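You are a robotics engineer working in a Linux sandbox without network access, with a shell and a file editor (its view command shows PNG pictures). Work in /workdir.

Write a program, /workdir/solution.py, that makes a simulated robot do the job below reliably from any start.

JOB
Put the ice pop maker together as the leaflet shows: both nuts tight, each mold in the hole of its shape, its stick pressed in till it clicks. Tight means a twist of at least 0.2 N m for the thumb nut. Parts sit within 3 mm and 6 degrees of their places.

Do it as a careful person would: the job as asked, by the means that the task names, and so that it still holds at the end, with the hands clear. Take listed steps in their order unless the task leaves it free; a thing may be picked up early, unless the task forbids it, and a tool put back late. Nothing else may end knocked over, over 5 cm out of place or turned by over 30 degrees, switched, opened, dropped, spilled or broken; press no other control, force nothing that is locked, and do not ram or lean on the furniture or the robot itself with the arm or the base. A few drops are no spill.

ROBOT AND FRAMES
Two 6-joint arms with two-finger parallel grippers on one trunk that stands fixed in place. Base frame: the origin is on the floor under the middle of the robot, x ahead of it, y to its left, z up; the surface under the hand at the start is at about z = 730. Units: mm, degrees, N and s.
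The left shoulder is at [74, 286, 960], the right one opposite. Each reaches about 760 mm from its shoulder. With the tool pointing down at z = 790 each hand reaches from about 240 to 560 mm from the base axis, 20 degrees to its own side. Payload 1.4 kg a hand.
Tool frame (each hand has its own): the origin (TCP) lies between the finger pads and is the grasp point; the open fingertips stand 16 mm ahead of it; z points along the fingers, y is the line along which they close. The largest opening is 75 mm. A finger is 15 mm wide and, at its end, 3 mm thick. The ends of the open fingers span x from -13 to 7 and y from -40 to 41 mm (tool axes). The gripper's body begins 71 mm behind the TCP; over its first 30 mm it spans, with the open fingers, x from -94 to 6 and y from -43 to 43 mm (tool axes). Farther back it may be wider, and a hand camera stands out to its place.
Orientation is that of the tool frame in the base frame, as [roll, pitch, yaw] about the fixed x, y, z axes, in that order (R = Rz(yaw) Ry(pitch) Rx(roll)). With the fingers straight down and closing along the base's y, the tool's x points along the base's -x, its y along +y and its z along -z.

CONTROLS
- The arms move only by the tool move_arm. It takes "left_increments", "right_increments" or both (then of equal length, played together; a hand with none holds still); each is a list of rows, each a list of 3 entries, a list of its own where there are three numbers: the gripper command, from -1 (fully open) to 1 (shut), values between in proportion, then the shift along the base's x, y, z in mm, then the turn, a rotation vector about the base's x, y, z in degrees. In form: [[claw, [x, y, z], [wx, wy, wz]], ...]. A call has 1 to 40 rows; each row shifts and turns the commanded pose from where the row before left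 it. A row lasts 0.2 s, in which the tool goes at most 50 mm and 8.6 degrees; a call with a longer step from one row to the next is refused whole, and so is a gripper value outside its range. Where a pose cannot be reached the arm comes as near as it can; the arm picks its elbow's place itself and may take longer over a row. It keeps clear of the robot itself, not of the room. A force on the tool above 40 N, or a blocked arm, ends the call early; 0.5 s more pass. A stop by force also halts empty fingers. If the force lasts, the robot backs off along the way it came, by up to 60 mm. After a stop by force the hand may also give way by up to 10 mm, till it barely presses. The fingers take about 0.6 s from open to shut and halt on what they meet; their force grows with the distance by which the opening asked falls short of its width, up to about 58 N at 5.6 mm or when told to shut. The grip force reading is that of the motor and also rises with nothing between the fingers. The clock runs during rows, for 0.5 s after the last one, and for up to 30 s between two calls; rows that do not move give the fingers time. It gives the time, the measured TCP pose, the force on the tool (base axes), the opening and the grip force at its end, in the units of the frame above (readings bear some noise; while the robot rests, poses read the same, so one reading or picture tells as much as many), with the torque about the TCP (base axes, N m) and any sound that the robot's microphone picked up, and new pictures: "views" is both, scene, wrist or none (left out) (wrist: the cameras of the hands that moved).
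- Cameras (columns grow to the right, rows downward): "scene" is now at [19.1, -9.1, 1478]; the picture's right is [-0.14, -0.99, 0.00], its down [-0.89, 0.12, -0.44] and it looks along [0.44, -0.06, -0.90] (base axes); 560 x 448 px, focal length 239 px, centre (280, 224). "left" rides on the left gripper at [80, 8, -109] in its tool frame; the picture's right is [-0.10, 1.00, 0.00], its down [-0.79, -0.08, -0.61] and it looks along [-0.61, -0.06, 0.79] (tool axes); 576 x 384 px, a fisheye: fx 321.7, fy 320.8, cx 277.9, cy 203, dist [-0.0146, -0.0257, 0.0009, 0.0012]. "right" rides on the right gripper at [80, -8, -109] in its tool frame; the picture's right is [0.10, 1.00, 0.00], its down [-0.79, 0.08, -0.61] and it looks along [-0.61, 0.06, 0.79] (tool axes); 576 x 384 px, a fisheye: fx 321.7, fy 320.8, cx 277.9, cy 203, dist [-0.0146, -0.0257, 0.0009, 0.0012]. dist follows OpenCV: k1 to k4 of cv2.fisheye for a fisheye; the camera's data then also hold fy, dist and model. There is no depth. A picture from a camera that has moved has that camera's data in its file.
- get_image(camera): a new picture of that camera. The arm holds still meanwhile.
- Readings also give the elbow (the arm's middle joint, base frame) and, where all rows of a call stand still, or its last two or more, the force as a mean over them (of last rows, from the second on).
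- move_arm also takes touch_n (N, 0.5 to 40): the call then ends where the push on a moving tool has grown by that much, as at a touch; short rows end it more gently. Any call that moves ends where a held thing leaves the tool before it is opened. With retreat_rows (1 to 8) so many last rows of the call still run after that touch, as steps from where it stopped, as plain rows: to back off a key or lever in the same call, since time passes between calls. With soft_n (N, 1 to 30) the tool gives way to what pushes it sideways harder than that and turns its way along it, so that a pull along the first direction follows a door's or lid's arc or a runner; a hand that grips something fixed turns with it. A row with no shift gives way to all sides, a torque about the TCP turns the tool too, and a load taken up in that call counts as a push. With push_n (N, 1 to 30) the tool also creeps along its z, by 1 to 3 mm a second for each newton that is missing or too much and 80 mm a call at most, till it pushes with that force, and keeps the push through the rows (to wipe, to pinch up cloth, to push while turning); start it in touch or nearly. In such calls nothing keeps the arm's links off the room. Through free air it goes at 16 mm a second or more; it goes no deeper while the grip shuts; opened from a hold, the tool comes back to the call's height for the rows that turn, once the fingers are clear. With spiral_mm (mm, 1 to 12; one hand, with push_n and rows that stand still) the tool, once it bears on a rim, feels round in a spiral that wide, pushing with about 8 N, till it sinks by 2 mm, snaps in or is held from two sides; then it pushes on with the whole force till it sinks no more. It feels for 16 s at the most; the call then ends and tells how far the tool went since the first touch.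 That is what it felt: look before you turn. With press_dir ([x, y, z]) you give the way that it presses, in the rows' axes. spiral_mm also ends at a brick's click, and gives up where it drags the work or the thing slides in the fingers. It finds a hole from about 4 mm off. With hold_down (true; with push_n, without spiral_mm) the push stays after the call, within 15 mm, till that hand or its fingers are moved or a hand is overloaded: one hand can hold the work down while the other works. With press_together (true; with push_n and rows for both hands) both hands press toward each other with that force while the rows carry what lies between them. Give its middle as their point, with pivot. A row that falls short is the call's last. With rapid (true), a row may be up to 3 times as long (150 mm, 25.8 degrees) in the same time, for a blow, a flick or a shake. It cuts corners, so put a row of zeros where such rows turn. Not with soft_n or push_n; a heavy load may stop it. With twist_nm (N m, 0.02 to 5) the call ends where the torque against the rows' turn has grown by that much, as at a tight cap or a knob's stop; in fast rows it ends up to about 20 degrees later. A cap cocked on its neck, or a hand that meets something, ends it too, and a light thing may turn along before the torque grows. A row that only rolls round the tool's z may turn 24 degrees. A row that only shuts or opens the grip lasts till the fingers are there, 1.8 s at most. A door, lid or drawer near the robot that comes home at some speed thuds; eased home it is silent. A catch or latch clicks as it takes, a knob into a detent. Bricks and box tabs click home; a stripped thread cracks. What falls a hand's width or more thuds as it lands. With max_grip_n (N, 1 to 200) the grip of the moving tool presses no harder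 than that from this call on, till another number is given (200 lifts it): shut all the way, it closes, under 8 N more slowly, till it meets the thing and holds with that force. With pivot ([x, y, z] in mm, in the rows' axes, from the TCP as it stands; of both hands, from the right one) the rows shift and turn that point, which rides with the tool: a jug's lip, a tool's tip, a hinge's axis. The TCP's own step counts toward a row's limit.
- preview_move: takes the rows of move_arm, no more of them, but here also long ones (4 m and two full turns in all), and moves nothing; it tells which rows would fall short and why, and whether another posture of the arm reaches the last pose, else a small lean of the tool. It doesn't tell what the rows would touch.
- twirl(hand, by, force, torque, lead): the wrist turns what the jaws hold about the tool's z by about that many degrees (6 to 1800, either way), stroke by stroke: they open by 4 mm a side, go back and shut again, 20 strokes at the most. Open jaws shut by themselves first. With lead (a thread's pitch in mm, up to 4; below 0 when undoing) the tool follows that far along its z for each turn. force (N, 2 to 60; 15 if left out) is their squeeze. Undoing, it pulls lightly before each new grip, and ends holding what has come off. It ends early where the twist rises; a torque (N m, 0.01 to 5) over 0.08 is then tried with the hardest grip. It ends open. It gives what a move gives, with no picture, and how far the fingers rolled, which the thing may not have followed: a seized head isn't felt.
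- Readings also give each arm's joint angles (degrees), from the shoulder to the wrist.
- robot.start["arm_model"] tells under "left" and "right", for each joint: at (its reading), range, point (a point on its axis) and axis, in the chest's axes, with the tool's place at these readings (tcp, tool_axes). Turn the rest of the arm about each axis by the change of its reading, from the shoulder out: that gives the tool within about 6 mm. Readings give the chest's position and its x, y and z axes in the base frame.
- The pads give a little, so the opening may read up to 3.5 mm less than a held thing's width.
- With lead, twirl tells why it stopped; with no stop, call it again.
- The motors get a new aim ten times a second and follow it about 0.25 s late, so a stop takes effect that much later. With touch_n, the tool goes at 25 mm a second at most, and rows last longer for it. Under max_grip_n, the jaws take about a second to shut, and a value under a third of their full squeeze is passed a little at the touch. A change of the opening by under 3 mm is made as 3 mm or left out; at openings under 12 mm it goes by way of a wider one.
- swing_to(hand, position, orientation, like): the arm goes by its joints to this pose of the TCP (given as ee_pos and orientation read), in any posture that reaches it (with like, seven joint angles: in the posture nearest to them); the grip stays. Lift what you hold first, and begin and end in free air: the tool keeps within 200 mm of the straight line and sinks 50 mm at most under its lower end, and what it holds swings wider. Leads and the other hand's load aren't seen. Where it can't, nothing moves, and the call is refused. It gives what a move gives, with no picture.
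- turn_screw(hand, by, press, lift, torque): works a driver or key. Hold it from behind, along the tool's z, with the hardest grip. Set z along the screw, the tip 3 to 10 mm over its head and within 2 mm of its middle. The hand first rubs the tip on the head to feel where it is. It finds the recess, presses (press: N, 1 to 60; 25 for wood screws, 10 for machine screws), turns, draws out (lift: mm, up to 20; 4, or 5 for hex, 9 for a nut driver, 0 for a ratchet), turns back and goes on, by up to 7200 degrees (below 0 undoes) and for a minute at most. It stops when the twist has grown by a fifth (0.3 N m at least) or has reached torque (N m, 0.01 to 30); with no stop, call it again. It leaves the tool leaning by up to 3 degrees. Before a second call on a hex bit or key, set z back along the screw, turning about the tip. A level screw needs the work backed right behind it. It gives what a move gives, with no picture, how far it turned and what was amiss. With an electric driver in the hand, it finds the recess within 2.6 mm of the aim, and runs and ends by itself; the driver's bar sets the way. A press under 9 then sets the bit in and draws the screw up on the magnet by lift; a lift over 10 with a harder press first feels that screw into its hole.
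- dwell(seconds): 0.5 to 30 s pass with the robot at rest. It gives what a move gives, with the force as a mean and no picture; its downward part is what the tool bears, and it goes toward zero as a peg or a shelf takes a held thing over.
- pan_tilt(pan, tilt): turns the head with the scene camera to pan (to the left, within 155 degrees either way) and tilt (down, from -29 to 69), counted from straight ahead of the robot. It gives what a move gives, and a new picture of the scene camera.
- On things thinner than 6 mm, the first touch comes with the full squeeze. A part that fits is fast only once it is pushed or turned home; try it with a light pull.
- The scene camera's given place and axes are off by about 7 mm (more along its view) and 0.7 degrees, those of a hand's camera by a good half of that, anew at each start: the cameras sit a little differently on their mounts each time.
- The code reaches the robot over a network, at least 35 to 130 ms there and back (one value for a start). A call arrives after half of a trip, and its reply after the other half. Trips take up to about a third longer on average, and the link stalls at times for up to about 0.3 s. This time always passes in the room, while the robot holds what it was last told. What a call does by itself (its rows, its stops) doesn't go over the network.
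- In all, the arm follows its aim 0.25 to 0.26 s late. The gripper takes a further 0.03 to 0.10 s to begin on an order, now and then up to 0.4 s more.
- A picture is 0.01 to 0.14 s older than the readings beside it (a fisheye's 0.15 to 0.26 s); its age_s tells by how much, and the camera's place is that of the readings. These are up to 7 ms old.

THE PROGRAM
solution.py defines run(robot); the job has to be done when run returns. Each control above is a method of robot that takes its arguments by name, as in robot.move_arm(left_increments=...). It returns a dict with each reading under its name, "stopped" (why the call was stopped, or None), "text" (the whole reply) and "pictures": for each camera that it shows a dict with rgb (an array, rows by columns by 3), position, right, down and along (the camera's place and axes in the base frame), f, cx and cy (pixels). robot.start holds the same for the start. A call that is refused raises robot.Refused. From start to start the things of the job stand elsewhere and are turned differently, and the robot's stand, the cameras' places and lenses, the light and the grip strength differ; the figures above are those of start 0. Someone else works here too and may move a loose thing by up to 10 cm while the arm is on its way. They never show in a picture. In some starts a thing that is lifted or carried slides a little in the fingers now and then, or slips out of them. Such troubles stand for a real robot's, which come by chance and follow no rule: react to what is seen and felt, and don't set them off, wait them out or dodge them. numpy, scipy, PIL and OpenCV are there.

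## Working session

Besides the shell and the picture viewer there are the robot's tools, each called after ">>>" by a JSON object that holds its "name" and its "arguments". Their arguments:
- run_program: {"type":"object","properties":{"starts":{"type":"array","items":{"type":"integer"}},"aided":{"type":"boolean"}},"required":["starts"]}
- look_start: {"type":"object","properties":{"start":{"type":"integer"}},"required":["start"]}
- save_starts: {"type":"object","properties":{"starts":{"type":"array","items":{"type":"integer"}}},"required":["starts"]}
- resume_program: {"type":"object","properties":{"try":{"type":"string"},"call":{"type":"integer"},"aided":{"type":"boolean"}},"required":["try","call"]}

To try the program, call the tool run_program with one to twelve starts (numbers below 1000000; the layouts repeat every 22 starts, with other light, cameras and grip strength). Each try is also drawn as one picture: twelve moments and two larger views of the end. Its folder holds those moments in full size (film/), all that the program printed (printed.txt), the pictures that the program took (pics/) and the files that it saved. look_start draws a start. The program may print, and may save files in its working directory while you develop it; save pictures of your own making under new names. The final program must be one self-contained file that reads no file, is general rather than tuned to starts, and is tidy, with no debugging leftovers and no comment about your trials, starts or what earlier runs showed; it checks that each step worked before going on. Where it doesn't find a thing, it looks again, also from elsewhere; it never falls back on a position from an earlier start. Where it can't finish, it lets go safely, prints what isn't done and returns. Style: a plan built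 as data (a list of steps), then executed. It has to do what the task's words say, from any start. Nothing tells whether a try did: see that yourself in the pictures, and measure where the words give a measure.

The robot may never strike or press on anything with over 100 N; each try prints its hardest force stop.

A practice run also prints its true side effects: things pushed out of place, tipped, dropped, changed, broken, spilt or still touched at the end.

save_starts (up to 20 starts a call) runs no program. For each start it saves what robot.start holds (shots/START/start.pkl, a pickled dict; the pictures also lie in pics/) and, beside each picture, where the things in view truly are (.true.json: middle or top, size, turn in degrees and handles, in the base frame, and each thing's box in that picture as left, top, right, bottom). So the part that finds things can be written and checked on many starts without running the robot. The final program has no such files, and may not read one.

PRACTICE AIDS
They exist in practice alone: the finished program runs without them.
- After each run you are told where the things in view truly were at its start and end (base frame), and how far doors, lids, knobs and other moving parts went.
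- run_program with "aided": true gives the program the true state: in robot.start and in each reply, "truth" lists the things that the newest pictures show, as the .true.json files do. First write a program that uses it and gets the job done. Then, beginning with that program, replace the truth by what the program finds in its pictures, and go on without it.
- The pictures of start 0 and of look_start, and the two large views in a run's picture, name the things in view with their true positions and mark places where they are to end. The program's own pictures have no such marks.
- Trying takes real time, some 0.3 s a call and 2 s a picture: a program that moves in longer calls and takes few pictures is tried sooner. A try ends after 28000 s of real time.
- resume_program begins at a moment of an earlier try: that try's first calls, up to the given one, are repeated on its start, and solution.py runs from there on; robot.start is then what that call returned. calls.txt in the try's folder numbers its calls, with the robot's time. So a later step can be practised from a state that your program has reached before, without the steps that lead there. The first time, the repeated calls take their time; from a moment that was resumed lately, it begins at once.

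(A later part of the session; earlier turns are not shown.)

```bash
cd /workdir; cat src/i_grasps.py src/j_planner.py
```

```text
# ------------------------------------------------------------------ grasps, and the choice among them

AJAR, STAND_OFF = 9.0, 55.0
STIFFNESS = np.array([1.4, 1.4, 1.4, 0.175, 0.175, 0.175])  # Of the joints, in N m a degree.


def grasp_sites(kind):
    """Where a thing can be pinched: the point, the line of closing, the width there, and a cost."""
    form = kind.split()[0]
    around = [rot(Z, a) @ X for a in range(0, 180, 30)]
    if form in FORMS:
        length, width = FORMS[form][1:3]
        sides = [(axis, length) for axis in around] if form == "round" else [(X, length), (Y, width)]
    if kind == "base":
        return [((end * STUD_X, y, 32), X, 21, abs(y) / 40) for end in (1, -1) for y in (-20, 0, 20)]
    if kind == "stand":
        return [((0, y, z), X, 12, abs(y) / 30 + (56 - z) / 60) for y in (-17, 0, 17) for z in (56, 36, 12)] + [
            ((0, 0, z), Y, 56, 0.8 + (58 - z) / 60) for z in (58, 35, 12)]
    if kind == "plate":
        return [((0, 0, z), axis, width, cost + (z - 14) / 4) for z in (14, 16)
                for axis, width, cost in ((Y, 12, 0), (X, 48, 1))]
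    if kind == "nut":
        return [((0, 0, z), axis, 25, cost) for z, cost in ((11, 0), (14, 0.6), (7, 1.2)) for axis in around]
    if family(kind) == "mold":
        return [((0, 0, z), axis, size - 9.2 * max(1 - z / COLLAR, 0), cost) for axis, size in sides
                for z, cost in ((87, 0), (89.5, 0.25), (55, 0.6), (25, 0.8))]
    return ([((0, 0, z), Y, 11, cost) for z, cost in ((82, 0), (91, 0.2), (100, 0.6))] + [((0, 0, 98), X, 21, 1.2)]
            + [((0, 0, z), axis, width, cost + (40 - z) / 40) for z in (8, 24, 40)
               for axis, width, cost in ((Y, 3, 0.4), (X, 10, 0.6))]
            + [((0, 0, CAP + 2), axis, size + 4, 1.0) for axis, size in sides[::3 if form == "round" else 1]])


def backed(poses, distance):
    """Tool poses drawn back along the fingers."""
    return poses @ pose(at=-distance * Z)


class Grasps:
    """Poses of the tool in a thing's frame, with the width between the fingers and a cost for each."""

    def __init__(self, poses, widths, costs):
        self.poses, self.widths, self.costs = poses, np.asarray(widths, float), np.asarray(costs, float)

    def __getitem__(self, which):
        return Grasps(self.poses[which], self.widths[which], self.costs[which])


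@functools.lru_cache(maxsize=None)
def grasps_of(kind):
    poses, widths, costs = [], [], []
    for point, axis, width, cost in grasp_sites(kind):
        for side, lean in itertools.product((1, -1), range(0, 360, 15)):
            along = rot(axis, lean) @ -Z
            R = np.c_[np.cross(side * axis, along), side * axis, along]
            poses.append(pose(R, point - R @ PAD))
            widths.append(width)
            costs.append(cost)
    every, thing = Grasps(np.array(poses), widths, costs), [(SHAPES[kind], np.eye(4))]
    every = every[hand_room(every.poses, every.widths + 4, thing) > 0.9]
    for distance in (8, 18, 30, 45):
        every = every[hand_room(backed(every.poses, distance), every.widths + AJAR + 5, thing) > 1.5]
    for astray in (2.5, 4.5):
        rooms = [hand_room(every.poses @ pose(at=astray * way), every.widths + 4, thing)
                 for way in rot(Y, (-90, -45, 0, 45, 90)) @ Z]
        every.costs += 0.6 * (np.min(rooms, 0) < 0.5)
    return every


def sharing(kind, T, width):
    """The room that each grasp of a thing has beside a hand that holds it with its tool at T."""
    every = grasps_of(kind)
    holder = [(shape, T @ local) for shape, local, _ in hand_pieces(width + AJAR)]
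    room = hand_room(every.poses, every.widths + AJAR, holder)
    for distance in (20, STAND_OFF):
        i = np.flatnonzero(room > 2)
        if len(i):
            leaving = [(shape, backed(T, distance) @ local) for shape, local, _ in hand_pieces(width + AJAR)]
            room[i] = np.min([room[i], hand_room(backed(every.poses[i], distance), every.widths[i] + AJAR, holder),
                              hand_room(every.poses[i], every.widths[i], leaving)], 0)
    return room


def hardship(space, stages, openings):
    """The cost of each of some ways of the tool, given as its poses at each stage; infinite if it is barred."""
    slack = np.min([space.arm.solve(poses)[1] for poses in stages], 0)
    room = np.where(slack > 4, ROOMY, 0)
    for poses in stages:
        i = np.flatnonzero(room > 1)
        if len(i):
            room[i] = np.minimum(room[i], space.room(poses[i], openings[i]))
    return np.where(room > 1, 2 * ramp(slack, 18, 4) ** 2 + 0.3 * ramp(slack, 45, 10) + 4 * ramp(room, 6, 1) ** 2, np.inf)


def straining(hand, aims, force):
    """The joint angles to aim at for the fingertips, blocked at some poses, to push with a force."""
    q = joints(hand, aims)[0]
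    T, points, axes = links(hand, q)
    return q + np.cross(axes, apply(T, FINGERTIP)[..., None, :] - points) @ force / 1000 / STIFFNESS


def yielding(hand, poses, force):
    """The cost of pushing with a force at each of some poses, by how far the joints give; infinite if too far."""
    strained = straining(hand, poses, force)
    return np.where(joints(hand, links(hand, strained)[0])[1] > 3, norm(strained - joints(hand, poses)[0]) / 15, np.inf)


def best_of(costs, poses, count):
    """The cheapest few of some grasps that are not much alike."""
    costs, chosen = costs.copy(), []
    while len(chosen) < count and np.isfinite(costs.min()):
        chosen.append(costs.argmin())
        costs[norm((poses - poses[chosen[-1]])[:, :3].reshape(-1, 12) / np.tile((1, 1, 1, 50), 3)) < 0.6] += 0.7
        costs[chosen[-1]] = np.inf
    return chosen
# ------------------------------------------------------------------ planning a part's way

# A hand's hold on a part: the tool's pose in the part's frame, the width between the fingers, its cost, the
# shifts by which the part leaves its place, and the tool's pose and opening before the fingers shut, if askew.
Hold = collections.namedtuple("Hold", "hand T width cost exit askew", defaults=[None, None])
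# Where a part goes with a hold: to its "seat", onto a "shelf" to be taken anew, or "over" to the other hand.
Leg = collections.namedtuple("Leg", "cost hold to T next", defaults=[None])
# A part's seat: the thing that has it, the part's poses there, the heights over them at which the part has to
# get past a rim (each with its play), the tool's greatest angle from the upright, the hands that may do it,
# and the force that it takes.
Seat = collections.namedtuple("Seat", "parent poses gates lean hands force", defaults=[HANDS, 0])
REGRASP = 3.0
ASKEW = np.array([2, 4, 2, 22, 8, 22, 8.0])
RESTS = {"stick": (104, 116), "mold": (0, 83, 180), "stand": (0, 90), "nut": (0, 90, 180), "plate": (0,)}


def along(shifts, step):
    """Shifts at most a step apart along a way from zero through the given shifts."""
    corners = np.vstack([np.zeros(3), shifts])
    return np.vstack([np.linspace(a, b, 1 + max(1, math.ceil(norm(b - a) / step)))[1:]
                      for a, b in zip(corners, corners[1:])])


class Planner:
    """Finds the holds by which a part gets from where it is to a seat; whim varies the choice."""

    def __init__(self, world, body, whim=0.0, without=()):
        every = grasps_of(body.kind)
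        self.every = Grasps(every.poses, every.widths, every.costs + whim * CHANCE.random(len(every.costs)))
        self.world, self.body, self.sharing = world, body, {}
        self.spaces = {hand: Space(world, hand, [body, *without], alone=True) for hand in HANDS}

    def free(self, poses):
        return self.spaces["left"].piece_room(self.body.shape, poses)

    def exits(self):
        """Ways by which the part gets clear of what is around it: straight up, or else sideways first."""
        T = self.body.T
        heights = np.arange(5, 125, 5.0)
        room = self.free(shifted(T, heights[:, None] * Z))
        stuck = T[2, 2] > 0.97
        if stuck or room.min() > -1.2:
            clear = np.flatnonzero((np.minimum.accumulate(room[::-1])[::-1] >= min(room.max(), 12) - 2) & (heights > 20))
            yield 0.0, [heights[clear[0] if len(clear) else -1] * Z]
            if stuck:
                return
        ways = [[lift * Z, lift * Z + length * way, (lift + 50) * Z + length * way]
                for lift in (3, 9, 17) for length in (15, 30, 50, 75, 105, 135) for way in rot(Z, range(0, 360, 15)) @ X]
        steps = [along(way, 7) for way in ways]
        rooms = np.split(self.free(shifted(T, np.vstack(steps))), np.cumsum([len(each) for each in steps]))
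        costs = np.array([0.5 + norm(way[1]) / 80 + 0.15 * ramp(room, 5, -1).sum() + 9 * ramp(room[-1], 6, 0)
                          if room.min() > -1.2 else np.inf for way, room in zip(ways, rooms)])
        for _ in range(4):
            best = costs.argmin()
            if costs[best] < 8:
                yield costs[best], ways[best]
            costs[[angle(way[1] * (1, 1, 0), ways[best][1] * (1, 1, 0)) < 35 for way in ways]] = np.inf

    def takings(self, hand, grasps, openings, exits):
        """The cost of taking the part with each of some grasps, and the way out that goes with it."""
        space, poses = self.spaces[hand], self.body.T @ grasps.poses
        reaching = hardship(space, [backed(poses, distance) for distance in (0, 15, 32, STAND_OFF)], openings)
        i, costs = np.flatnonzero(np.isfinite(reaching)), np.full((len(exits), len(poses)), np.inf)
        for k, (cost, way) in enumerate(exits if len(i) else ()):
            leaving = hardship(space, [shifted(poses[i], by) for by in along(way, 22)], grasps.widths[i])
            costs[k, i] = cost + np.maximum(reaching[i], leaving) + grasps.costs[i] + 0.4 * (1 + poses[i, 2, 2])
        return costs.min(0), [exits[k][1] for k in costs.argmin(0)]

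    def askew(self, index, changes):
        """Grasps that are shifted and turned about the pads, and opened wider, by shares of ASKEW."""
        every, changes = self.every[index], changes * ASKEW
        R = Rotation.from_rotvec(changes[:, 3:6], degrees=True).as_matrix()
        poses = every.poses @ pose(R, PAD + changes[:, :3] - R @ PAD)
        openings = np.minimum(every.widths + 13 + changes[:, 6], FULL_OPEN)
        return Grasps(poses, every.widths, every.costs + 1 + norm(changes[:, 3:6:2]) / 15), openings

    def squeezes(self, hand, exits):
        """Holds for a cramped place: the fingers come in askew, and turn the part as they shut."""
        space, body = self.spaces[hand], self.body
        itself = [(body.shape, np.eye(4))]
        index = np.repeat(np.flatnonzero(space.arm.solve(body.T @ self.every.poses)[1] > -12), 12)
        changes = CHANCE.uniform(-1, 1, (len(index), 7))
        for kept, scale in ((120, 0.5), (60, 0.4), (40, 0.3), (30, 0.25), (20, 0.2), (20, 0.12), (12, 0.08), (12, 0)):
            if not len(index):
                return []
            grasps, openings = self.askew(index, changes)
            room = np.minimum(space.arm.solve(body.T @ grasps.poses)[1] - 3, 5)
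            for distance in (0, 18, STAND_OFF):
                i = np.flatnonzero(room > -12)
                if len(i):
                    poses = backed(grasps.poses[i], distance)
                    room[i] = np.min([room[i], hand_room(poses, openings[i], itself) - 0.5,
                                      space.room(body.T @ poses, openings[i])], 0)
            best = np.argsort(grasps.costs / 2 - room)
            best = best[np.sort(np.unique(index[best], return_index=True)[1])][:kept]
            best = np.repeat(best[room[best] > (-12 if scale else 1)], 16 if scale else 1)
            steps = CHANCE.normal(size=(len(best), 7)) * scale * (np.arange(len(best)) % 16 > 0)[:, None]
            index, changes = index[best], np.clip(changes[best] + steps, -1, 1)
        if not len(index):
            return []
        grasps, openings = self.askew(index, changes)
        costs, ways = self.takings(hand, grasps, openings, exits)
        square = self.every[index]
        return [Hold(hand, square.poses[i], square.widths[i], costs[i], ways[i], (grasps.poses[i], openings[i]))
                for i in best_of(costs, grasps.poses, 6)]

    def seatings(self, hand, grasps, seat):
        """The cost of seating the part with each of some grasps, and the best of the seat's poses for each."""
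        poses = (seat.parent.T @ seat.poses)[:, None] @ grasps.poses
        lean = np.arccos((-poses[..., 2, 2]).clip(-1, 1)) / RAD
        costs, which = np.full(lean.shape, np.inf), np.nonzero((lean < seat.lean) & (hand in seat.hands))
        if len(which[0]):
            poses = poses[which]
            stages = [poses, backed(poses, 20), backed(poses, 45)]
            stages += [shifted(poses, by) for by in along([(seat.gates[0][0] + 15) * Z], 30)]
            openings = grasps.widths[which[1]] + AJAR
            costs[which] = hardship(self.spaces[hand], stages, openings) + (lean[which] / 45) ** 2
            costs[which] += yielding(hand, poses, -seat.force * Z) if seat.force else 0
        return costs.min(0) + grasps.costs, seat.poses[costs.argmin(0)]

    def holds(self, hand, costs, count, exits=None):
        every = self.every
        return [Hold(hand, every.poses[i], every.widths[i], costs[i], exits and exits[i])
                for i in best_of(costs, every.poses, count)]

    def first_holds(self, exits, seat=None):
        """The best holds for taking the part, and the best of those that suit the seat as well."""
        holds, every = [], self.every
        for hand in HANDS:
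            costs, ways = self.takings(hand, every, every.widths + AJAR, exits)
            holds += self.holds(hand, costs, 10, ways)
            i = np.flatnonzero(np.isfinite(costs))
            if seat and len(i):
                both = costs[i] + self.seatings(hand, every[i], seat)[0]
                holds += [Hold(hand, every.poses[k], every.widths[k], costs[k], ways[k])
                          for k in i[best_of(both, every.poses[i], 1)]]
        if min([hold.cost for hold in holds] + [9]) > exits[0][0] + 2.5:
            holds += [hold for hand in HANDS for hold in self.squeezes(hand, exits)]
        return holds

    def crowding(self, hold):
        """The cost of each grasp while another hand has this hold."""
        key = hold.T.tobytes()
        if key not in self.sharing:
            room = sharing(self.body.kind, hold.T, hold.width)
            self.sharing[key] = np.where(room > 3, 3 * ramp(room, 16, 3) ** 2, np.inf)
        return self.sharing[key]

    def meeting(self, giver, taker):
        """A pose of the part in the air at which two hands can both hold it."""
        R = Rotation.random(5000, CHANCE).as_matrix()
        poses = pose(R, CHANCE.uniform((310, -130, 880), (470, 130, 1060), (len(R), 3)) - R @ self.body.shape.centre)
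        slack = np.min([self.world.arms[hold.hand].solve(backed(poses @ hold.T, distance))[1]
                        for hold in (giver, taker) for distance in (0, STAND_OFF)], 0)
        order = np.argsort(poses[:, 2, 3] / 100 + 3 * ramp(slack, 30, 8) + 99 * (slack < 8))[:60]
        poses = poses[order[slack[order] > 8]]
        for hold, distance in itertools.product((giver, taker), (0, STAND_OFF)):
            if len(poses):
                load = (self.body.shape, invert(hold.T)) if distance == 0 else None
                poses = poses[self.spaces[hold.hand].room(backed(poses @ hold.T, distance), hold.width + 20, load) > 20]
        for T in poses[:12]:
            arms = [self.world.arms[hold.hand] for hold in (giver, taker)]
            space = Space(self.world, taker.hand, self.world.bodies, alone=True)
            space.add_arm(arms[0], T @ giver.T, giver.width + AJAR)
            ends = np.array([backed(T @ taker.T, distance) for distance in (0, STAND_OFF)])
            balls = [arm.balls(arm.solve(T @ hold.T)[0]) for arm, hold in zip(arms, (giver, taker))]
            if space.room(ends, taker.width + AJAR).min() > 2 and cdist(*balls).min() > 2 * ARM_BALL + 25:
                return T
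        return None

    @functools.lru_cache(maxsize=4)
    def shelves(self, leans):
        """Poses at which the part can rest free on the table, a board or the rack; without leans, as it is held."""
        world, shape = self.world, self.body.shape
        rack, board, plate = (world.one(kind) for kind in ("rack", "board", "plate"))
        areas = [(rack.T, (-150, 150), (200, 500), 0), (board.T, (-120, -115), (120, 115), BOARD_TOP),
                 (rack.T, (-120, -110), (120, 110), BOARD_TOP)]
        if shape.radius < 20:
            areas += [(rack.T, (-95, -5), (95, 110), RACK_TOP)]
            areas += [(plate.T, (x - 15, -4), (x + 15, 4), PLATE_TOP) for x in (-70, 70) if plate]
        spots = np.vstack([apply(T, CHANCE.uniform((*low, z), (*high, z), (300, 3))) for T, low, high, z in areas])
        spots = spots[cdist(spots, apply(rack.T, RACK_HOLES)).min(1) > 16]
        R = rot(Y, CHANCE.choice(leans, len(spots))) @ rot(Z, 90 * CHANCE.integers(4, size=len(spots))) if leans else 0
        R = rot(Z, CHANCE.uniform(0, 360, len(spots))) @ (R if leans else self.body.T[:3, :3])
        poses = pose(R, spots - (R @ shape.centre) * (1, 1, 0) - (R[:, 2] @ shape.corners.T).min(1)[:, None] * Z)
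        poses = poses[self.free(shifted(poses, 15 * Z)) > 13.5]
        return poses[(self.free(shifted(poses, 30 * Z)) > 25) & (self.free(shifted(poses, 90 * Z)) > 25)]

    def shelf(self, *holds, leans=(0,)):
        """A pose at which the part can be put down with one hold and taken up with the next."""
        poses, costs = self.shelves(leans), 0
        for hold in holds:
            if len(poses):
                tools = poses @ hold.T
                stages = [tools, backed(tools, 25), backed(tools, STAND_OFF), shifted(tools, 40 * Z)]
                own = hardship(self.spaces[hold.hand], stages, np.full(len(poses), hold.width + 20))
                poses, costs = poses[np.isfinite(own)], (costs + own)[np.isfinite(own)]
        return poses[costs.argmin()] if len(poses) else None

    def chains(self, firsts, seat):
        """Orders of holds that may lead to the seat: cost, holds, and how each passes to the next."""
        every, stands = self.every, family(self.body.kind) in ("mold", "nut")
        floor = Shape("wood", [slab(900, 900, -50, 0)], step=900)
        seating = {hand: self.seatings(hand, every, seat)[0] for hand in HANDS}
        lasts = [hold for hand in HANDS for hold in self.holds(hand, seating[hand], 8)]
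        for first in firsts:
            taker = OTHER[first.hand]
            for last in self.holds(taker, seating[taker] + self.crowding(first), 4):
                yield first.cost + REGRASP + last.cost, (first, last), "over"
            upright = stands and hand_room(first.T[None], first.width + AJAR, [(floor, np.eye(4))])[0] > 1.5
            for last in lasts:
                if upright:
                    yield first.cost + REGRASP - 0.5 + last.cost, (first, last), "shelf"
                if last.hand == first.hand:
                    for middle in self.holds(taker, every.costs + self.crowding(first) + self.crowding(last), 2):
                        yield first.cost + 2 * REGRASP + middle.cost + last.cost, (first, middle, last), "over"

    def held(self):
        arm = self.body.arm
        return Hold(arm.hand, invert(self.body.grip), arm.opening, 0.0, None)

    def leg(self, seat):
        """The next leg of the part's way to the seat, from where it lies or with the hold that it is in."""
        if self.body.arm:
            return self.best_leg([self.held()], seat)
        exits = self.exits()
        tried = list(itertools.islice(exits, 1))
        leg = tried and self.best_leg(self.first_holds(tried, seat), seat)
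        if not leg:
            tried += list(exits)
            leg = tried and self.best_leg(self.first_holds(tried, seat), seat)
        return leg or None

    def best_leg(self, firsts, seat):
        cost, leg = np.inf, None
        for hand in seat.hands:
            own = [hold for hold in firsts if hold.hand == hand]
            if own:
                grasps = Grasps(np.array([hold.T for hold in own]), *zip(*(hold[2:4] for hold in own)))
                costs, poses = self.seatings(hand, grasps, seat)
                if costs.min() < cost:
                    cost = costs.min()
                    leg = Leg(cost, own[costs.argmin()], "seat", poses[costs.argmin()])
        if not firsts or cost < min(hold.cost for hold in firsts) + REGRASP:
            return leg
        for total, holds, how in sorted(self.chains(firsts, seat), key=lambda chain: chain[0])[:40]:
            if total > cost:
                break
            stations = [(self.meeting if how == "over" else self.shelf)(*pair) for pair in zip(holds, holds[1:])]
            if all(T is not None for T in stations):
                return Leg(total, holds[0], how, stations[0], holds[1])
        return leg
```

```bash
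cd /workdir; cat src/k_seats.py src/l_handling.py
```

```text
# ------------------------------------------------------------------ where the parts belong

NUT_STARTS, NUT_ENDS, NUT_PINCH = STUD_TOP - 6.5, STAND_TOP + PLATE_TOP, 90.0
WAIST = 42.0  # A flat mold grips the blade of a stick that has less than so far still to go.
TOWARD = {"left": Y, "right": -Y, "far": X, "near": -X}


def turned(at, turns):
    return pose(rot(Z, turns), at)


def farthest(body, points, where):
    """Of some points in a thing's frame, the one that lies most to a side of the table."""
    return max(points, key=lambda point: apply(body.T, point) @ TOWARD[where])


def built_in(world, kind, where):
    for body in world.all(kind):
        if body.home == where:
            return body
    raise Failure(f"the {where} {kind} is not in its place")


def sweep(world, hand, stand):
    """The tool's poses, 4 degrees apart, through which a hand can turn a nut clockwise on a stand."""
    poses = stand.T @ turned((0, 0, NUT_PINCH), -np.arange(0, 720, 4)) @ pose(DOWN, -DOWN @ PAD)
    space = Space(world, hand, alone=True)
    free = (space.arm.solve(poses)[1] > 6) & (space.arm.solve(shifted(poses, 30 * Z))[1] > 2)
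    free &= space.room(poses, 40.0) > 3
    runs = [list(run) for is_free, run in itertools.groupby(range(len(poses)), free.__getitem__) if is_free]
    return poses[max(runs, key=len, default=[])]


def seat_of(world, kind, where):
    form, base = kind.split()[0], world.one("base")
    if kind == "stand":
        at = farthest(base, [(end * STUD_X, 0, SOCKET_FLOOR) for end in (1, -1)], where)
        return Seat(base, turned(at, (0, 180)), [(SOCKET_TOP - SOCKET_FLOOR, 0.7)], 50)
    if kind == "plate":
        return Seat(base, turned((0, 0, SOCKET_FLOOR + STAND_TOP), (0, 180)), [(STUD_TOP - STAND_TOP, 0.7)], 50)
    if kind == "nut":
        stand = built_in(world, "stand", where)
        spans = {hand: len(sweep(world, hand, stand)) for hand in HANDS}
        hands = [hand for hand in HANDS if spans[hand] >= np.clip(max(spans.values()), 15, 35)]
        return Seat(stand, turned(NUT_STARTS * Z, range(0, 360, 30)), [(STUD_TOP - NUT_STARTS, 0.7)], 6, hands)
    plate = built_in(world, "plate", "top")
    if family(kind) == "mold":
        at = farthest(plate, [at for hole, at in HOLES if hole == form], where) + (PLATE_TOP - COLLAR) * Z
        turns = range(0, 360, {"round": 30, "square": 90, "flat": 180}[form])
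        return Seat(plate, turned(at, turns), [(COLLAR, 1.5), (14, 1.0)], 62)
    mold = built_in(world, form + " mold", where)
    lengthwise = azimuth(mold.T[:3, :3].T @ plate.T[:3, 0])
    turn_by = lengthwise if form == "round" else 90 * round(lengthwise / 90)
    poses = turned((MOLD_TOP - CAP) * Z, (turn_by, turn_by + 180))
    if form == "flat":
        return Seat(mold, poses, [(CAP, 1.5)], 80, force=22)
    return Seat(mold, poses, [(CAP, 1.5), (CAP - PLUG + 1, 0.9)], 80)


def rack_seats(world):
    """The holes of the rack in which no stick stands."""
    rack = world.one("rack")
    caps = np.array([apply(stick.T, PLUG * Z) for stick in world.all("stick")])
    return [Seat(rack, turned(at - PLUG * Z, range(0, 360, 30)), [(PLUG, 1.0)], 95)
            for at in RACK_HOLES if norm(caps - apply(rack.T, at)).min() > 25]


def misfit(body, seat):
    """How far a part's middle lies beside and over its place in a seat, and how much it leans there."""
    T = invert(seat.parent.T) @ body.T
    off = apply(T, body.shape.centre) - apply(seat.poses[0], body.shape.centre)
    return norm(off[:2]), off[2], angle(T[:3, 2], Z)


def sits(body, seat, margin=1.0):
    beside, over, lean = misfit(body, seat)
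    lowest = NUT_ENDS - NUT_STARTS if body.kind == "nut" else 0
    highest = WAIST if seat.force else 2 if family(body.kind) == "stick" else 0
    return beside < 6 * margin and lowest - 3 * margin < over < highest + 2.5 * margin and lean < 6 * margin
# ------------------------------------------------------------------ taking, carrying and letting go

GRIP_FORCE = {"base": 50, "stand": 50, "plate": 200, "nut": 40, "mold": 25, "stick": 50}
NUDGED = np.array([1.5, 1.5, 0.3, 0.5, 0.5, 2.5])


class Handler(Surveyor):
    """Takes things and moves them."""

    whim = 0.0

    def confirm(self, body, hand):
        """Looks at a thing that is about to be taken, and makes sure that it is where it was."""
        world, before = self.world, body.T
        world.loosen([body], NUDGED)
        pictures = self.look(hand)
        if body.support < 0.5 and not body.arm:
            world.refit(pictures, body)
            body.doubted |= body.evidence > 20 and body.support < 0.4
        self.expect_no_surprise()
        if body.kind == "nut" and not body.arm and world.turn_up(pictures, body):
            raise Failure("the nut lies the other way up")
        if norm(gap(before, body.T)[0]) > 10 or angle(before[:3, 2], body.T[:3, 2]) > 8:
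            raise Failure(f"the {body.kind} has moved")

    def widest(self, body, hand, local, least):
        """The widest opening from the least up with which the fingers have room on their way in."""
        openings = np.minimum(least + np.array([14, 9, 4, 0]), FULL_OPEN)
        space = Space(self.world, hand, [body])
        room = np.min([space.room(np.tile(backed(body.T @ local, distance), (4, 1, 1)), openings)
                       for distance in (0, 15, 32, STAND_OFF)], 0)
        return openings[np.minimum(room, (openings - least) / 2 + 4.5).argmax()]

    def reach(self, body, hand, local, opening):
        """Brings the open fingers round a thing, to a pose in its frame."""
        self.openings[hand] = opening
        self.travel(hand, backed(body.T @ local, STAND_OFF), alone=not body.arm)
        self.confirm(body, hand)
        self.slide(hand, backed(body.T @ local, 32))
        self.settle(hand, backed(body.T @ local, 26), 1.5, 1.0, 1)
        self.slide(hand, body.T @ local, pace=5)
        self.settle(hand, body.T @ local, 1.5, 1.2, 4)
        if norm(gap(self.arms[hand].T, body.T @ local)[0]) > 5:
            self.world.loosen([body], 2 * NUDGED)
            raise Failure(f"the {hand} hand does not get to the {body.kind}")

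    def pinch(self, body, hold):
        """Brings the fingers round a thing and shuts them on it."""
        local, least = hold.askew or (hold.T, hold.width + AJAR)
        self.reach(body, hold.hand, local, self.widest(body, hold.hand, local, least))
        self.open_to(hold.hand, 0, max_grip_n=GRIP_FORCE[family(body.kind)])
        opening = self.arms[hold.hand].opening
        if not max(hold.width - 5, 0.8) < opening < hold.width + 3.5:
            self.world.loosen([body], 2 * NUDGED)
            body.doubted = opening < 0.8 and not body.arm
            raise Failure(f"the {body.kind} is not between the fingers")

    def note_held(self, body, hold):
        """Takes in that the fingers have shut on a thing, which centres it and turns it flat to them."""
        world, arm = self.world, self.arms[hold.hand]
        T, axes, pad = arm.T @ invert(hold.T), arm.T[:3, :3], apply(arm.T, PAD)
        if hold.askew:
            world.put(body, T, np.array([2.5, 1, 2.5, 3, 6, 3]), arm, axes, pad)
        else:
            world.pass_to(body, arm)
            world.loosen([body], np.array([0.4, 3, 0.4, 3, 1.5, 3]), axes, pad)
            world.tie(body, T, arm, np.array([4, 0.3, 4, 0.8, 6, 0.8]), axes, pad)

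    def check_hold(self, body):
        """Makes sure by a picture how a thing lies in the fingers."""
        self.look(body.arm.hand)
        self.expect_no_surprise()

    def take(self, body, hold):
        self.pinch(body, hold)
        self.note_held(body, hold)
        start, body.home = self.arms[hold.hand].T, None
        first = unit(hold.exit[0]) * min(norm(hold.exit[0]), 7)
        for by in along([first, *hold.exit], 30):
            self.slide(hold.hand, shifted(start, by), pace=7, rest=0)
        self.check_hold(body)

    def let_go(self, hand):
        """Opens the fingers and draws them back."""
        arm = self.arms[hand]
        self.world.jolt(arm)
        if arm.load:
            self.world.pass_to(arm.load, None)
        self.open_to(hand, arm.opening + AJAR + 2)
        self.slide(hand, backed(arm.T, 50), pace=8)

    def hand_over(self, body, leg):
        giver = body.arm.hand
        self.travel(giver, leg.T @ invert(body.grip))
        self.check_hold(body)
        self.pinch(body, leg.next)
        self.note_held(body, leg.next)
        self.let_go(giver)
        self.world.jolt(body.arm)
        self.park(giver)
        self.check_hold(body)

    def put_down(self, body, T):
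        """Sets a held thing down on a flat place."""
        hand = body.arm.hand
        self.travel(hand, shifted(T, 30 * Z) @ invert(body.grip))
        self.look(hand)
        self.line_up(body, shifted(T, 6 * Z), 3)
        self.lower(hand, body.T[2, 3] - T[2, 3] + 3)
        self.let_go(hand)
        rest = shifted(T, (body.T[:3, 3] - T[:3, 3]) * (1, 1, 0))
        self.world.put(body, rest, np.array([3, 3, 1, 1, 1, 4] if T[2, 2] > 0.99 else [4, 4, 3, 6, 6, 6]))
        self.look(hand)

    def lay_aside(self, body):
        """Frees the hand that holds a thing, by putting the thing wherever it can rest."""
        planner, rests = Planner(self.world, body), RESTS[family(body.kind)]
        for leans in (rests[:1], rests, ()):
            T = planner.shelf(planner.held(), leans=leans)
            if T is not None:
                return self.put_down(body, T)
        raise Failure(f"there is no place to put the {body.kind} down")

    def fetch(self, bodies, seat):
        """Gets one of some parts into a hand that can seat it; gives the part and its pose in the seat."""
        for load in [arm.load for arm in self.arms.values() if arm.load and arm.load not in bodies]:
            self.lay_aside(load)
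        bodies = [body for body in bodies if body.arm] or bodies
        for _ in range(7):
            legs = [(body, Planner(self.world, body, self.whim).leg(seat)) for body in bodies]
            body, leg = min(legs, key=lambda each: each[1].cost if each[1] else np.inf)
            if not leg:
                break
            bodies = [body]
            if not body.arm:
                self.take(body, leg.hold)
                shift, rotation = gap(leg.hold.T, invert(body.grip))
                if norm(shift) > 6 or norm(rotation) > 10:
                    continue
            if leg.to == "seat":
                return body, leg.T
            if leg.to == "over":
                self.hand_over(body, leg)
            else:
                self.put_down(body, leg.T)
        raise Failure(f"no way is found to bring the {bodies[0].kind} to its place")

    def withdraw(self, hand):
        """Gets a hand out of a tight spot, back along its fingers or upward."""
        arm, space = self.arms[hand], Space(self.world, hand)
        load = arm.load and (arm.load.shape, arm.load.grip)
        if not load and self.openings[hand] == 0:
            self.relax(hand)
            self.open_to(hand, arm.opening + AJAR + 5)
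        if space.room([arm.T], load=load)[0] > 12:
            return
        ways = [np.array(between(arm.T, shifted(arm.T, length * way), 10, 9))
                for length in (50, 90) for way in ((Z,) if load else (-arm.T[:3, 2], Z))]
        ways = [way for way in ways if arm.solve(way)[1].min() > 1]
        if ways:
            rooms = [space.room(way, load=load) for way in ways]
            self.slide(hand, ways[np.argmax([min(room[-1], 15) + 3 * room.min() for room in rooms])][-1], pace=7)

    def off_by(self, body, T, level):
        """How far a thing lies sideways from where it would be at pose T, from its underside up to a level."""
        low, high = body.shape.solids[0].low, body.shape.solids[0].high
        corners = block((low[0], high[0]), (low[1], high[1]), (0, level)) * (0.85, 0.5, 1)
        return norm((apply(body.T, corners) - apply(T, corners))[:, :2]).max()

    def line_up(self, body, T, within, level=0.0, tries=6):
        """Brings a held thing to T, until it lies no more than so far to the side or meets something below."""
        hand = body.arm.hand
        while tries > 0:
            above = max(body.T[2, 3] - T[2, 3] - 12, 0)
            self.slide(hand, shifted(T, above * Z) @ invert(body.grip), pace=6)
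            tries -= 0.25 if above else 1
            if self.strain(hand) > 9 or self.off_by(body, T, level) < within and abs(body.T[2, 3] - T[2, 3]) < 2:
                break

    def sink(self, body, T, ease):
        """Lowers a held thing to T by short steps, unless it meets something and the strain grows beyond ease."""
        hand = body.arm.hand
        for _ in range(5):
            above = body.T[2, 3] - T[2, 3]
            if above > 1.5 and self.strain(hand) < ease:
                self.slide(hand, shifted(T, max(above - 7, 0) * Z) @ invert(body.grip), pace=2.5)

    def lower(self, hand, depth):
        """Aims the tool so much lower, less by what it presses on something already."""
        depth -= max(self.strain(hand) - 4, 0)
        self.steer(hand, [shifted(self.aims[hand], -depth * Z)], 3, 9)
```

```bash
cd /workdir; cat src/m_fitting.py src/n_job.py src/o_run.py
```

```text
# ------------------------------------------------------------------ fitting the parts

SEATED = np.array([0.6, 0.6, 0.4, 0.6, 0.6, 1.5])
NUT_OPENING, TIGHT = 40.0, 0.33


class Fitter(Handler):
    """Puts parts into their seats, screws them on and presses them home."""

    def feel_for(self, body, height):
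        """Circles ever wider with a held thing that bears on a rim, until its middle sinks below a height."""
        hand = body.arm.hand
        aim, circle = self.aims[hand], rot(Z, range(0, 360, 30)) @ X
        for radius in (4, 5.5, 7, 8.5, 10):
            self.steer(hand, [shifted(aim, radius * way) for way in circle], 8, 8, 0)
            if body.centre[2] < height:
                break
        self.steer(hand, [aim], 8, 8)

    def insert(self, body, seat, T):
        """Lowers a held part into its seat, past each rim on the way, and keeps hold of it."""
        hand = body.arm.hand

        def over(height):
            return shifted(seat.parent.T @ T, height * Z)

        def level(height):
            return apply(over(height), body.shape.centre)[2]

        self.travel(hand, over(seat.gates[0][0] + 14) @ invert(body.grip))
        for gate, play in seat.gates:
            past, deep = gate - min(gate / 2, 7), gate - min(gate + 1, 12)
            for attempt in range(6):
                if attempt or body.centre[2] > level(gate + 20):
                    self.line_up(body, over(gate + 9), 2)
                self.check_hold(body)
                astray = CHANCE.normal(size=3) * (1, 1, 0) * 0.4 * attempt
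                self.line_up(body, shifted(over(gate + 3), astray), play, seat.gates[0][0] - gate)
                ease = self.strain(hand) + 4
                self.sink(body, shifted(over(deep), astray), ease)
                if body.centre[2] > level(past):
                    self.feel_for(body, level(gate - 3))
                    self.sink(body, shifted(body.T, (level(deep) - body.centre[2]) * Z), ease)
                if body.centre[2] < level(past):
                    break
                self.world.jolt(body.arm)
                self.world.loosen([seat.parent], SEATED)
                self.world.loosen([body], 2 * SLIP, body.arm.T[:3, :3], apply(body.arm.T, PAD))
                self.lower(hand, -10)
            else:
                raise Failure(f"the {body.kind} does not go in")
        if seat.force:
            self.line_up(body, over(WAIST + 4), 2)
            return self.wedge(body, seat, over)
        if gate > 25:
            self.line_up(body, over(6), 2, tries=1)
        self.sink(body, shifted(body.T, (level(-4) - body.centre[2]) * Z), ease)
        if body.centre[2] > level(4) and family(body.kind) != "stick":
            self.feel_for(body, level(3))

    def inward(self, stick):
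        """The way to push on a stick: down, and a little toward the plate's middle lest the assembly tip."""
        plate = self.world.one("plate")
        return unit(-0.18 * plate.T[:3, 1] * np.sign(apply(invert(plate.T), stick.centre)[1]) - Z)

    def drive(self, body, hand, way, depth, forces):
        """Pushes the tool down by a depth, harder while it is held up, unless a thing clicks; gives the last force."""
        arm, start, touch = self.arms[hand], self.aims[hand], self.arms[hand].reading[:3, 3]
        gone, stage = 0.0, 0
        for _ in range(50):
            force = forces[stage]
            aim = links(hand, straining(hand, shifted(start, -(gone + 4) * Z), force * way))[0]
            through, way_gone = self.steer(hand, [aim], 7, 2, 2), touch - arm.reading[:3, 3]
            stage = max(stage + int(way_gone[2] < gone + 2.5) - int(way_gone[2] > gone + 6), 0)
            gone = way_gone[2]
            if body.clicked or not through or gone > depth or stage == len(forces) or norm(way_gone[:2]) > 12:
                break
        self.steer(hand, [shifted(start, -gone * Z)], 20, 5)
        self.world.jolt(arm)
        self.world.shake()
        return force

    def wedge(self, stick, seat, over):
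        """Pushes a held stick into a mold that grips its blade, with a look before and another on the way."""
        hand = stick.arm.hand
        for goal in (11, -8):
            self.look(hand)
            height = misfit(stick, seat)[1]
            if not stick.clicked:
                self.line_up(stick, over(min(height, WAIST)), 1.0, CAP, 3)
                self.drive(stick, hand, self.inward(stick), height - goal, np.arange(0, seat.force + 1, 2))

    def set_in(self, body, seat, T):
        """Puts a held part into its seat, lets go of it and makes sure that it sits there."""
        world, hand = self.world, body.arm.hand
        self.insert(body, seat, T)
        self.lower(hand, 0)
        self.let_go(hand)
        world.loosen([body], np.array([1.5, 1.5, 2.5, 1.5, 1.5, 1.5]))
        world.shake(0.5)
        self.look(hand)
        self.expect_no_surprise()
        if not sits(body, seat, 2 if seat.parent.kind == "rack" else 1):
            raise Failure(f"the {body.kind} does not sit in its place")
        if family(body.kind) != "stick":
            T = seat.parent.T @ T
            world.tie(body, T, seat.parent, SEATED, T[:3, :3], T[:3, 3])

    def lay_aside(self, body):
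        """Frees the hand that holds a thing; a stick goes into the rack if it can."""
        for seat in rack_seats(self.world) if family(body.kind) == "stick" and not body.doubted else ():
            leg = Planner(self.world, body).leg(seat)
            if leg and leg.to == "seat":
                return self.set_in(body, seat, leg.T)
        return super().lay_aside(body)

    def twist_nut(self, hand, stand, degrees, press=0.0, **options):
        """Turns the tool clockwise about a stud, pressing down by so much for all but the last of the way."""
        T, turns = self.arms[hand].T, np.linspace(0, degrees, 1 + math.ceil(degrees / 8))[1:]
        about = stand.T @ turned(np.zeros(3), -turns) @ invert(stand.T)
        sunk = press * (turns < degrees - 20)
        return self.follow(hand, shifted(about @ T, -sunk[:, None] * Z), 8.5, **options)

    def start_nut(self, nut, seat):
        """Sets a held nut on its stud and gives it the first turn."""
        hand, stand = nut.arm.hand, seat.parent
        poses = sweep(self.world, hand, stand)
        self.insert(nut, seat, turned(NUT_STARTS * Z, azimuth((invert(stand.T) @ poses[1] @ nut.grip)[:3, 0])))
        self.twist_nut(hand, stand, 4 * len(poses) - 12, twist_nm=0.2)
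        self.lower(hand, 0)
        self.world.jolt(nut.arm)
        self.world.pass_to(nut, None)
        self.world.put(nut, stand.T @ pose(at=NUT_STARTS * Z), SEATED)

    def regrip_nut(self, hand, poses, index, force):
        """Opens the fingers round a nut, rolls them to one of the poses of the sweep and shuts them again."""
        arm = self.arms[hand]
        self.open_to(hand, NUT_OPENING)
        now = (poses[:, :3, 0] @ arm.T[:3, 0]).argmax()
        way = np.linspace(now, index, 1 + math.ceil(abs(now - index) / 4)).round().astype(int)
        self.follow(hand, poses[way], 20, rapid=True)
        self.settle(hand, poses[index], 1.5, 1.5, 2)
        self.open_to(hand, 0, max_grip_n=force)
        if not 21 < arm.opening < 30:
            raise Failure("the nut is not between the fingers")

    def tighten(self, hand, stand, poses):
        """Turns a nut on in small steps with a hard grip; tells whether the twist has risen far enough."""
        self.regrip_nut(hand, poses, max(len(poses) // 2 - 10, 0), 200)
        torques = [0.0]
        while len(torques) < 24 and min(torques[-2:]) < TIGHT and torques[-1] < TIGHT + 0.09:
            self.twist_nut(hand, stand, 3)
            torques.append(self.reply[hand + "_torque"][2])
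        self.relax(hand)
        return np.sort(torques)[-3:].mean() > TIGHT - 0.05

    def screw_down(self, nut, seat, hand):
        """Turns a nut that sits on its stud, stroke by stroke, until it is tight."""
        world, arm, stand = self.world, self.arms[hand], seat.parent
        poses = sweep(world, hand, stand)
        if norm(arm.T[:3, 3] - poses[0, :3, 3]) > 10:
            self.reach(nut, hand, invert(nut.T) @ poses[0], NUT_OPENING)
        for _ in range(10 + 900 // len(poses)):
            self.regrip_nut(hand, poses, 0, 15)
            if self.twist_nut(hand, stand, 4 * len(poses) - 8, 3, twist_nm=0.15):
                continue
            self.open_to(hand, NUT_OPENING)
            world.shake()
            world.put(nut, stand.T @ pose(at=(NUT_ENDS + 1.5) * Z), np.array([1, 1, 2.5, 1, 1, 1]))
            self.look(hand)
            poses = sweep(world, hand, stand)
            if apply(invert(stand.T), nut.T[:3, 3])[2] < NUT_ENDS + 3 and self.tighten(hand, stand, poses):
                self.let_go(hand)
                world.shake(2)
                self.look(hand)
                return
        raise Failure("the nut does not come tight")

    def pressing(self, body, sites, force):
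        """The best hand, pose in a thing's frame and opening with which the fingertips bear on one of some sites."""
        options, tips = [], block((-4.5, 5.8), (0,), FINGERTIP[2:])
        for (point, axis, opening, cost), side, lean in itertools.product(sites, (1, -1), range(-40, 41, 5)):
            along_fingers = rot(axis, lean) @ -Z
            R = np.c_[np.cross(side * axis, along_fingers), side * axis, along_fingers]
            lowest = min(tips @ R.T, key=lambda tip: tip[2]) if lean else R @ FINGERTIP
            options.append((pose(R, point - lowest), opening, cost + (lean / 40) ** 2))
        every = Grasps(*map(np.array, zip(*options)))
        poses, best = body.T @ every.poses, (np.inf,)
        for hand in HANDS:
            space = Space(self.world, hand, [body], alone=True)
            costs = hardship(space, [backed(poses, distance) for distance in (0, 25, STAND_OFF)], every.widths)
            costs += every.costs + yielding(hand, poses, force) + self.whim * CHANCE.random(len(costs))
            if costs.min() < best[0]:
                best = costs.min(), hand, every.poses[costs.argmin()], every.widths[costs.argmin()]
        if len(best) == 1:
            raise Failure(f"no hand can press on the {body.kind}")
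        return best[1:]

    def press(self, body, sites, way, height, forces):
        """Pushes with the fingertips on a thing that has so far still to go; gives the last force."""
        hand, local, opening = self.pressing(body, sites, forces[-1] * way)
        world, arm = self.world, self.arms[hand]
        self.reach(body, hand, shifted(local, 4 * Z), opening)
        self.lower(hand, 4)
        force = self.drive(body, hand, way, height + 14, forces)
        body.T = shifted(body.T, -np.clip((body.T @ local - arm.T)[2, 3], 0, height) * Z)
        self.slide(hand, backed(arm.T, STAND_OFF), pace=8)
        world.shake(1.5)
        world.loosen([body], np.array([0.5, 0.5, 2, 1, 1, 1]))
        self.look(hand)
        return force

    def press_home(self, stick, seat):
        """Pushes on a stick's cap at both sides of the handle until it clicks."""
        sites, height = [((CAP + 4) * Z, X, 27, 0), ((CAP + 4) * Z, Y, 17, 1)], max(misfit(stick, seat)[1], 0)
        forces = (6, 12, 17, 21, 25, 29, 33, 37) if height < 8 else (*range(0, 20, 2), 22, 26, 30, 34)
        force = self.press(stick, sites, self.inward(stick), height, forces)
        if not stick.clicked and (misfit(stick, seat)[1] > 0.8 or force < 29):
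            raise Failure(f"the {stick.kind} does not click")

    def straighten(self):
        """Presses the plate level again, if the stands have rocked in their sockets and stuck there."""
        base, plate = self.world.one("base"), built_in(self.world, "plate", "top")
        for ends in ((1, -1), (1,), (-1,), ()):
            rise = plate.T[:3, 1] @ base.T[:3, 2]
            if abs(rise) < 2.2 * RAD:
                return
            sites = [(np.array([end * 112, 25 * np.sign(rise), PLATE_TOP]), axis, 3, 0)
                     for end in ends for axis in rot(Z, range(0, 180, 30)) @ X]
            if sites:
                self.press(plate, sites, -Z, 0, (8, 16, 22))
        raise Failure("the plate does not lie level")
# ------------------------------------------------------------------ the job

# Steps of one stage may be taken in any order; a stage begins when the one before it is done.
Step = collections.namedtuple("Step", "stage action kind where", defaults=["", ""])
PLAN = [
    Step(0, "survey"),
    Step(1, "draw_near", "base"),
    Step(2, "stand_up", "sticks"),
    *[Step(3, "place", "stand", where) for where in ("left", "right")],
    Step(4, "place", "plate", "top"),
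    *[Step(5, "screw", "nut", where) for where in ("right", "left")],
    *[Step(6, "place", form + " mold", where) for where in ("far", "near") for form in FORMS],
    *[Step(7, "plug", form + " stick", where) for where in ("far", "near") for form in FORMS],
    Step(8, "inspect"),
]
ATTEMPTS, WITHIN_REACH = 7, 440.0


class Job(Fitter):
    """The actions of the plan, and its execution."""

    done = ()

    def pull_for(self, base):
        """The shift that brings the base's sockets to where a hand reaches down on them, and the one that needs it."""
        space = Space(self.world, "left", [base], alone=True)
        space.floor -= 50
        farthest_pull = min(self.world.table[0, 0] + 70 - base.T[0, 3], 0)
        shifts = block(np.arange(0, farthest_pull - 1, -10), (0, -15, 15, 30, 45), (0,))
        sockets = apply(base.T, block((STUD_X, -STUD_X), (0,), (0,))) + shifts[:, None]
        beyond = np.min([norm((sockets - foot)[..., :2]) for foot in ARM_FOOT.values()], 0) - WITHIN_REACH
        beyond = np.maximum(beyond, sockets[..., 0] - WITHIN_REACH).clip(0)
        rooms = np.array([space.piece_room(base.shape, shifted(base.T, along([by], 20))).min() for by in shifts])
        costs = 4 * beyond.max(1) + norm(shifts * (0.5, 1, 0)) + 8 * (min(rooms[0], 20) - rooms).clip(0)
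        best = costs.argmin() if costs[0] - costs.min() > 35 else 0
        return shifts[best], sockets[0, beyond[0].argmax()]

    def drag(self, base, socket, by):
        """Slides the base along the table by one of its sockets."""
        every, holds = grasps_of(base.kind), []
        poses = base.T @ every.poses
        stages = [poses, backed(poses, STAND_OFF), shifted(poses, by / 2), backed(shifted(poses, by), 50),
                  shifted(poses, by)]
        for hand in HANDS:
            costs = hardship(Space(self.world, hand, [base], alone=True), stages, every.widths + AJAR)
            costs += every.costs + poses[:, 2, 2] + norm(poses[:, :3, 3] - socket) / 100
            costs += self.whim * CHANCE.random(len(costs))
            holds += [Hold(hand, every.poses[i], every.widths[i], costs[i]) for i in best_of(costs, poses, 1)]
        if not holds:
            raise Failure("no hand reaches the base")
        hold = min(holds, key=lambda hold: hold.cost)
        hand, arm = hold.hand, self.arms[hold.hand]
        self.pinch(base, hold)
        start = arm.T
        for pace in (6, 3):
            self.slide(hand, shifted(start, by), pace)
        base.T = twist(np.concatenate(gap(start, arm.T)) * LEVEL, start[:3, 3]) @ base.T
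        self.world.loosen([base], np.array([2, 2, 0.1, 0.05, 0.05, 3]), about=arm.T[:3, 3])
        self.relax(hand)
        self.let_go(hand)
        self.look(hand)
        self.expect_no_surprise()

    def draw_near(self, kind, _):
        base = self.world.one(kind)
        for _ in range(3):
            by, socket = self.pull_for(base)
            if not by.any():
                break
            self.drag(base, socket, by)

    def stand_up(self, *_):
        """Stands those sticks in the rack that no hand could get at once the assembly is in the way."""
        world = self.world
        for stick in [stick for stick in world.all("stick") if stick.arm or stick.T[2, 2] < 0.9]:
            if not stick.arm:
                gone = [body for body in world.bodies if body.kind in COUNTS]
                assembly = world.add("assembly", world.one("base").T, np.zeros(6))
                planner = Planner(world, stick, without=gone)
                exits = list(planner.exits())
                later = exits and min([hold.cost for hold in planner.first_holds(exits)] + [np.inf]) < 9
                world.remove(assembly)
                if later:
                    continue
            for seat in rack_seats(world):
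                if Planner(world, stick).leg(seat):
                    self.set_in(stick, seat, self.fetch([stick], seat)[1])
                    break

    def occupant(self, kind, where):
        """The part that is in a place, if there is one."""
        bodies = self.world.all(kind)
        if all(body.home != where for body in bodies):
            with contextlib.suppress(Failure):
                seat = seat_of(self.world, kind, where)
                for body in [body for body in bodies if not body.home and not body.arm and sits(body, seat)][:1]:
                    body.home = where
        return next((body for body in bodies if body.home == where), None)

    def spares(self, kind):
        bodies = [body for body in self.world.all(kind) if not body.home]
        if not bodies:
            raise Failure(f"no {kind} is found")
        return bodies

    def place(self, kind, where):
        if kind.split()[0] in FORMS and not any(arm.load for arm in self.arms.values()):
            self.straighten()
        seat, body = seat_of(self.world, kind, where), self.occupant(kind, where)
        if not body:
            body, T = self.fetch(self.spares(kind), seat)
            self.set_in(body, seat, T)
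            body.home = where
        return body, seat

    def screw(self, kind, where):
        seat, nut = seat_of(self.world, kind, where), self.occupant(kind, where)
        if nut:
            hand = max(HANDS, key=lambda hand: len(sweep(self.world, hand, seat.parent)))
        else:
            nut, _ = self.fetch(self.spares(kind), seat)
            hand = nut.arm.hand
            self.start_nut(nut, seat)
            nut.home = where
        self.screw_down(nut, seat, hand)

    def plug(self, kind, where):
        stick, seat = self.place(kind, where)
        if not stick.clicked:
            self.press_home(stick, seat)

    def inspect(self, *_):
        """Looks the assembly over from both sides, and makes sure that every part is still in its place."""
        world = self.world
        world.shake()
        points = apply(world.one("plate").T, block(np.linspace(-120, 120, 7), (-43, 43), (25,)))
        for hand in HANDS:
            self.scan(hand, points, 2, flattest=70)
        self.expect_no_surprise()
        self.straighten()
        for body in world.built():
            if body.kind.split()[0] in FORMS and not sits(body, seat_of(world, body.kind, body.home), 1.5):
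                body.home = None
                raise Failure(f"a {body.kind} has come out of its place")
        for hand in HANDS:
            self.park(hand)

    def recover(self, keep):
        """Gets the hands clear, puts down what they hold unless it is to be kept, and looks round."""
        for _ in range(4):
            try:
                for hand in HANDS:
                    self.withdraw(hand)
                for body in [arm.load for arm in self.arms.values() if arm.load]:
                    if body.doubted or not keep:
                        self.lay_aside(body)
                self.review()
                return
            except Failure as failure:
                print("While recovering:", failure)

    def attempt(self, step, count):
        """Tries a step; tells whether it worked."""
        self.whim = 0.5 * count
        try:
            getattr(self, step.action)(step.kind, step.where)
            return True
        except Failure as failure:
            print(f"{describe(step)}, attempt {count + 1}: {failure}")
            self.recover(keep=count % 3 < 2 and count + 1 < ATTEMPTS)
            return False

    def execute(self, plan):
        """Takes the steps stage by stage, a failed one again after the others; gives those that are not done."""
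        counts, step = collections.Counter(), None
        while True:
            self.done = [each for each in self.done if not each.where or self.occupant(each.kind, each.where)]
            left = [each for each in plan if each not in self.done]
            ready = [each for each in left if each.stage == left[0].stage and counts[each] < ATTEMPTS]
            if not ready:
                return left
            if step not in ready or not any(arm.load for arm in self.arms.values()):
                step = min(ready, key=lambda each: counts[each] // 2)
            if self.attempt(step, counts[step]):
                self.done.append(step)
            counts[step] += 1

    def finish(self):
        self.recover(keep=False)
        for hand in HANDS:
            with contextlib.suppress(Failure):
                self.park(hand)


def describe(step):
    return " ".join(word for word in (step.action.replace("_", " "), step.where, step.kind) if word)
def run(robot):
    job = Job(robot)
    left = job.execute(PLAN)
    if left:
        job.finish()
        print("Not done:", "; ".join(describe(step) for step in left))
    else:
        print("The ice pop maker is assembled.")
```

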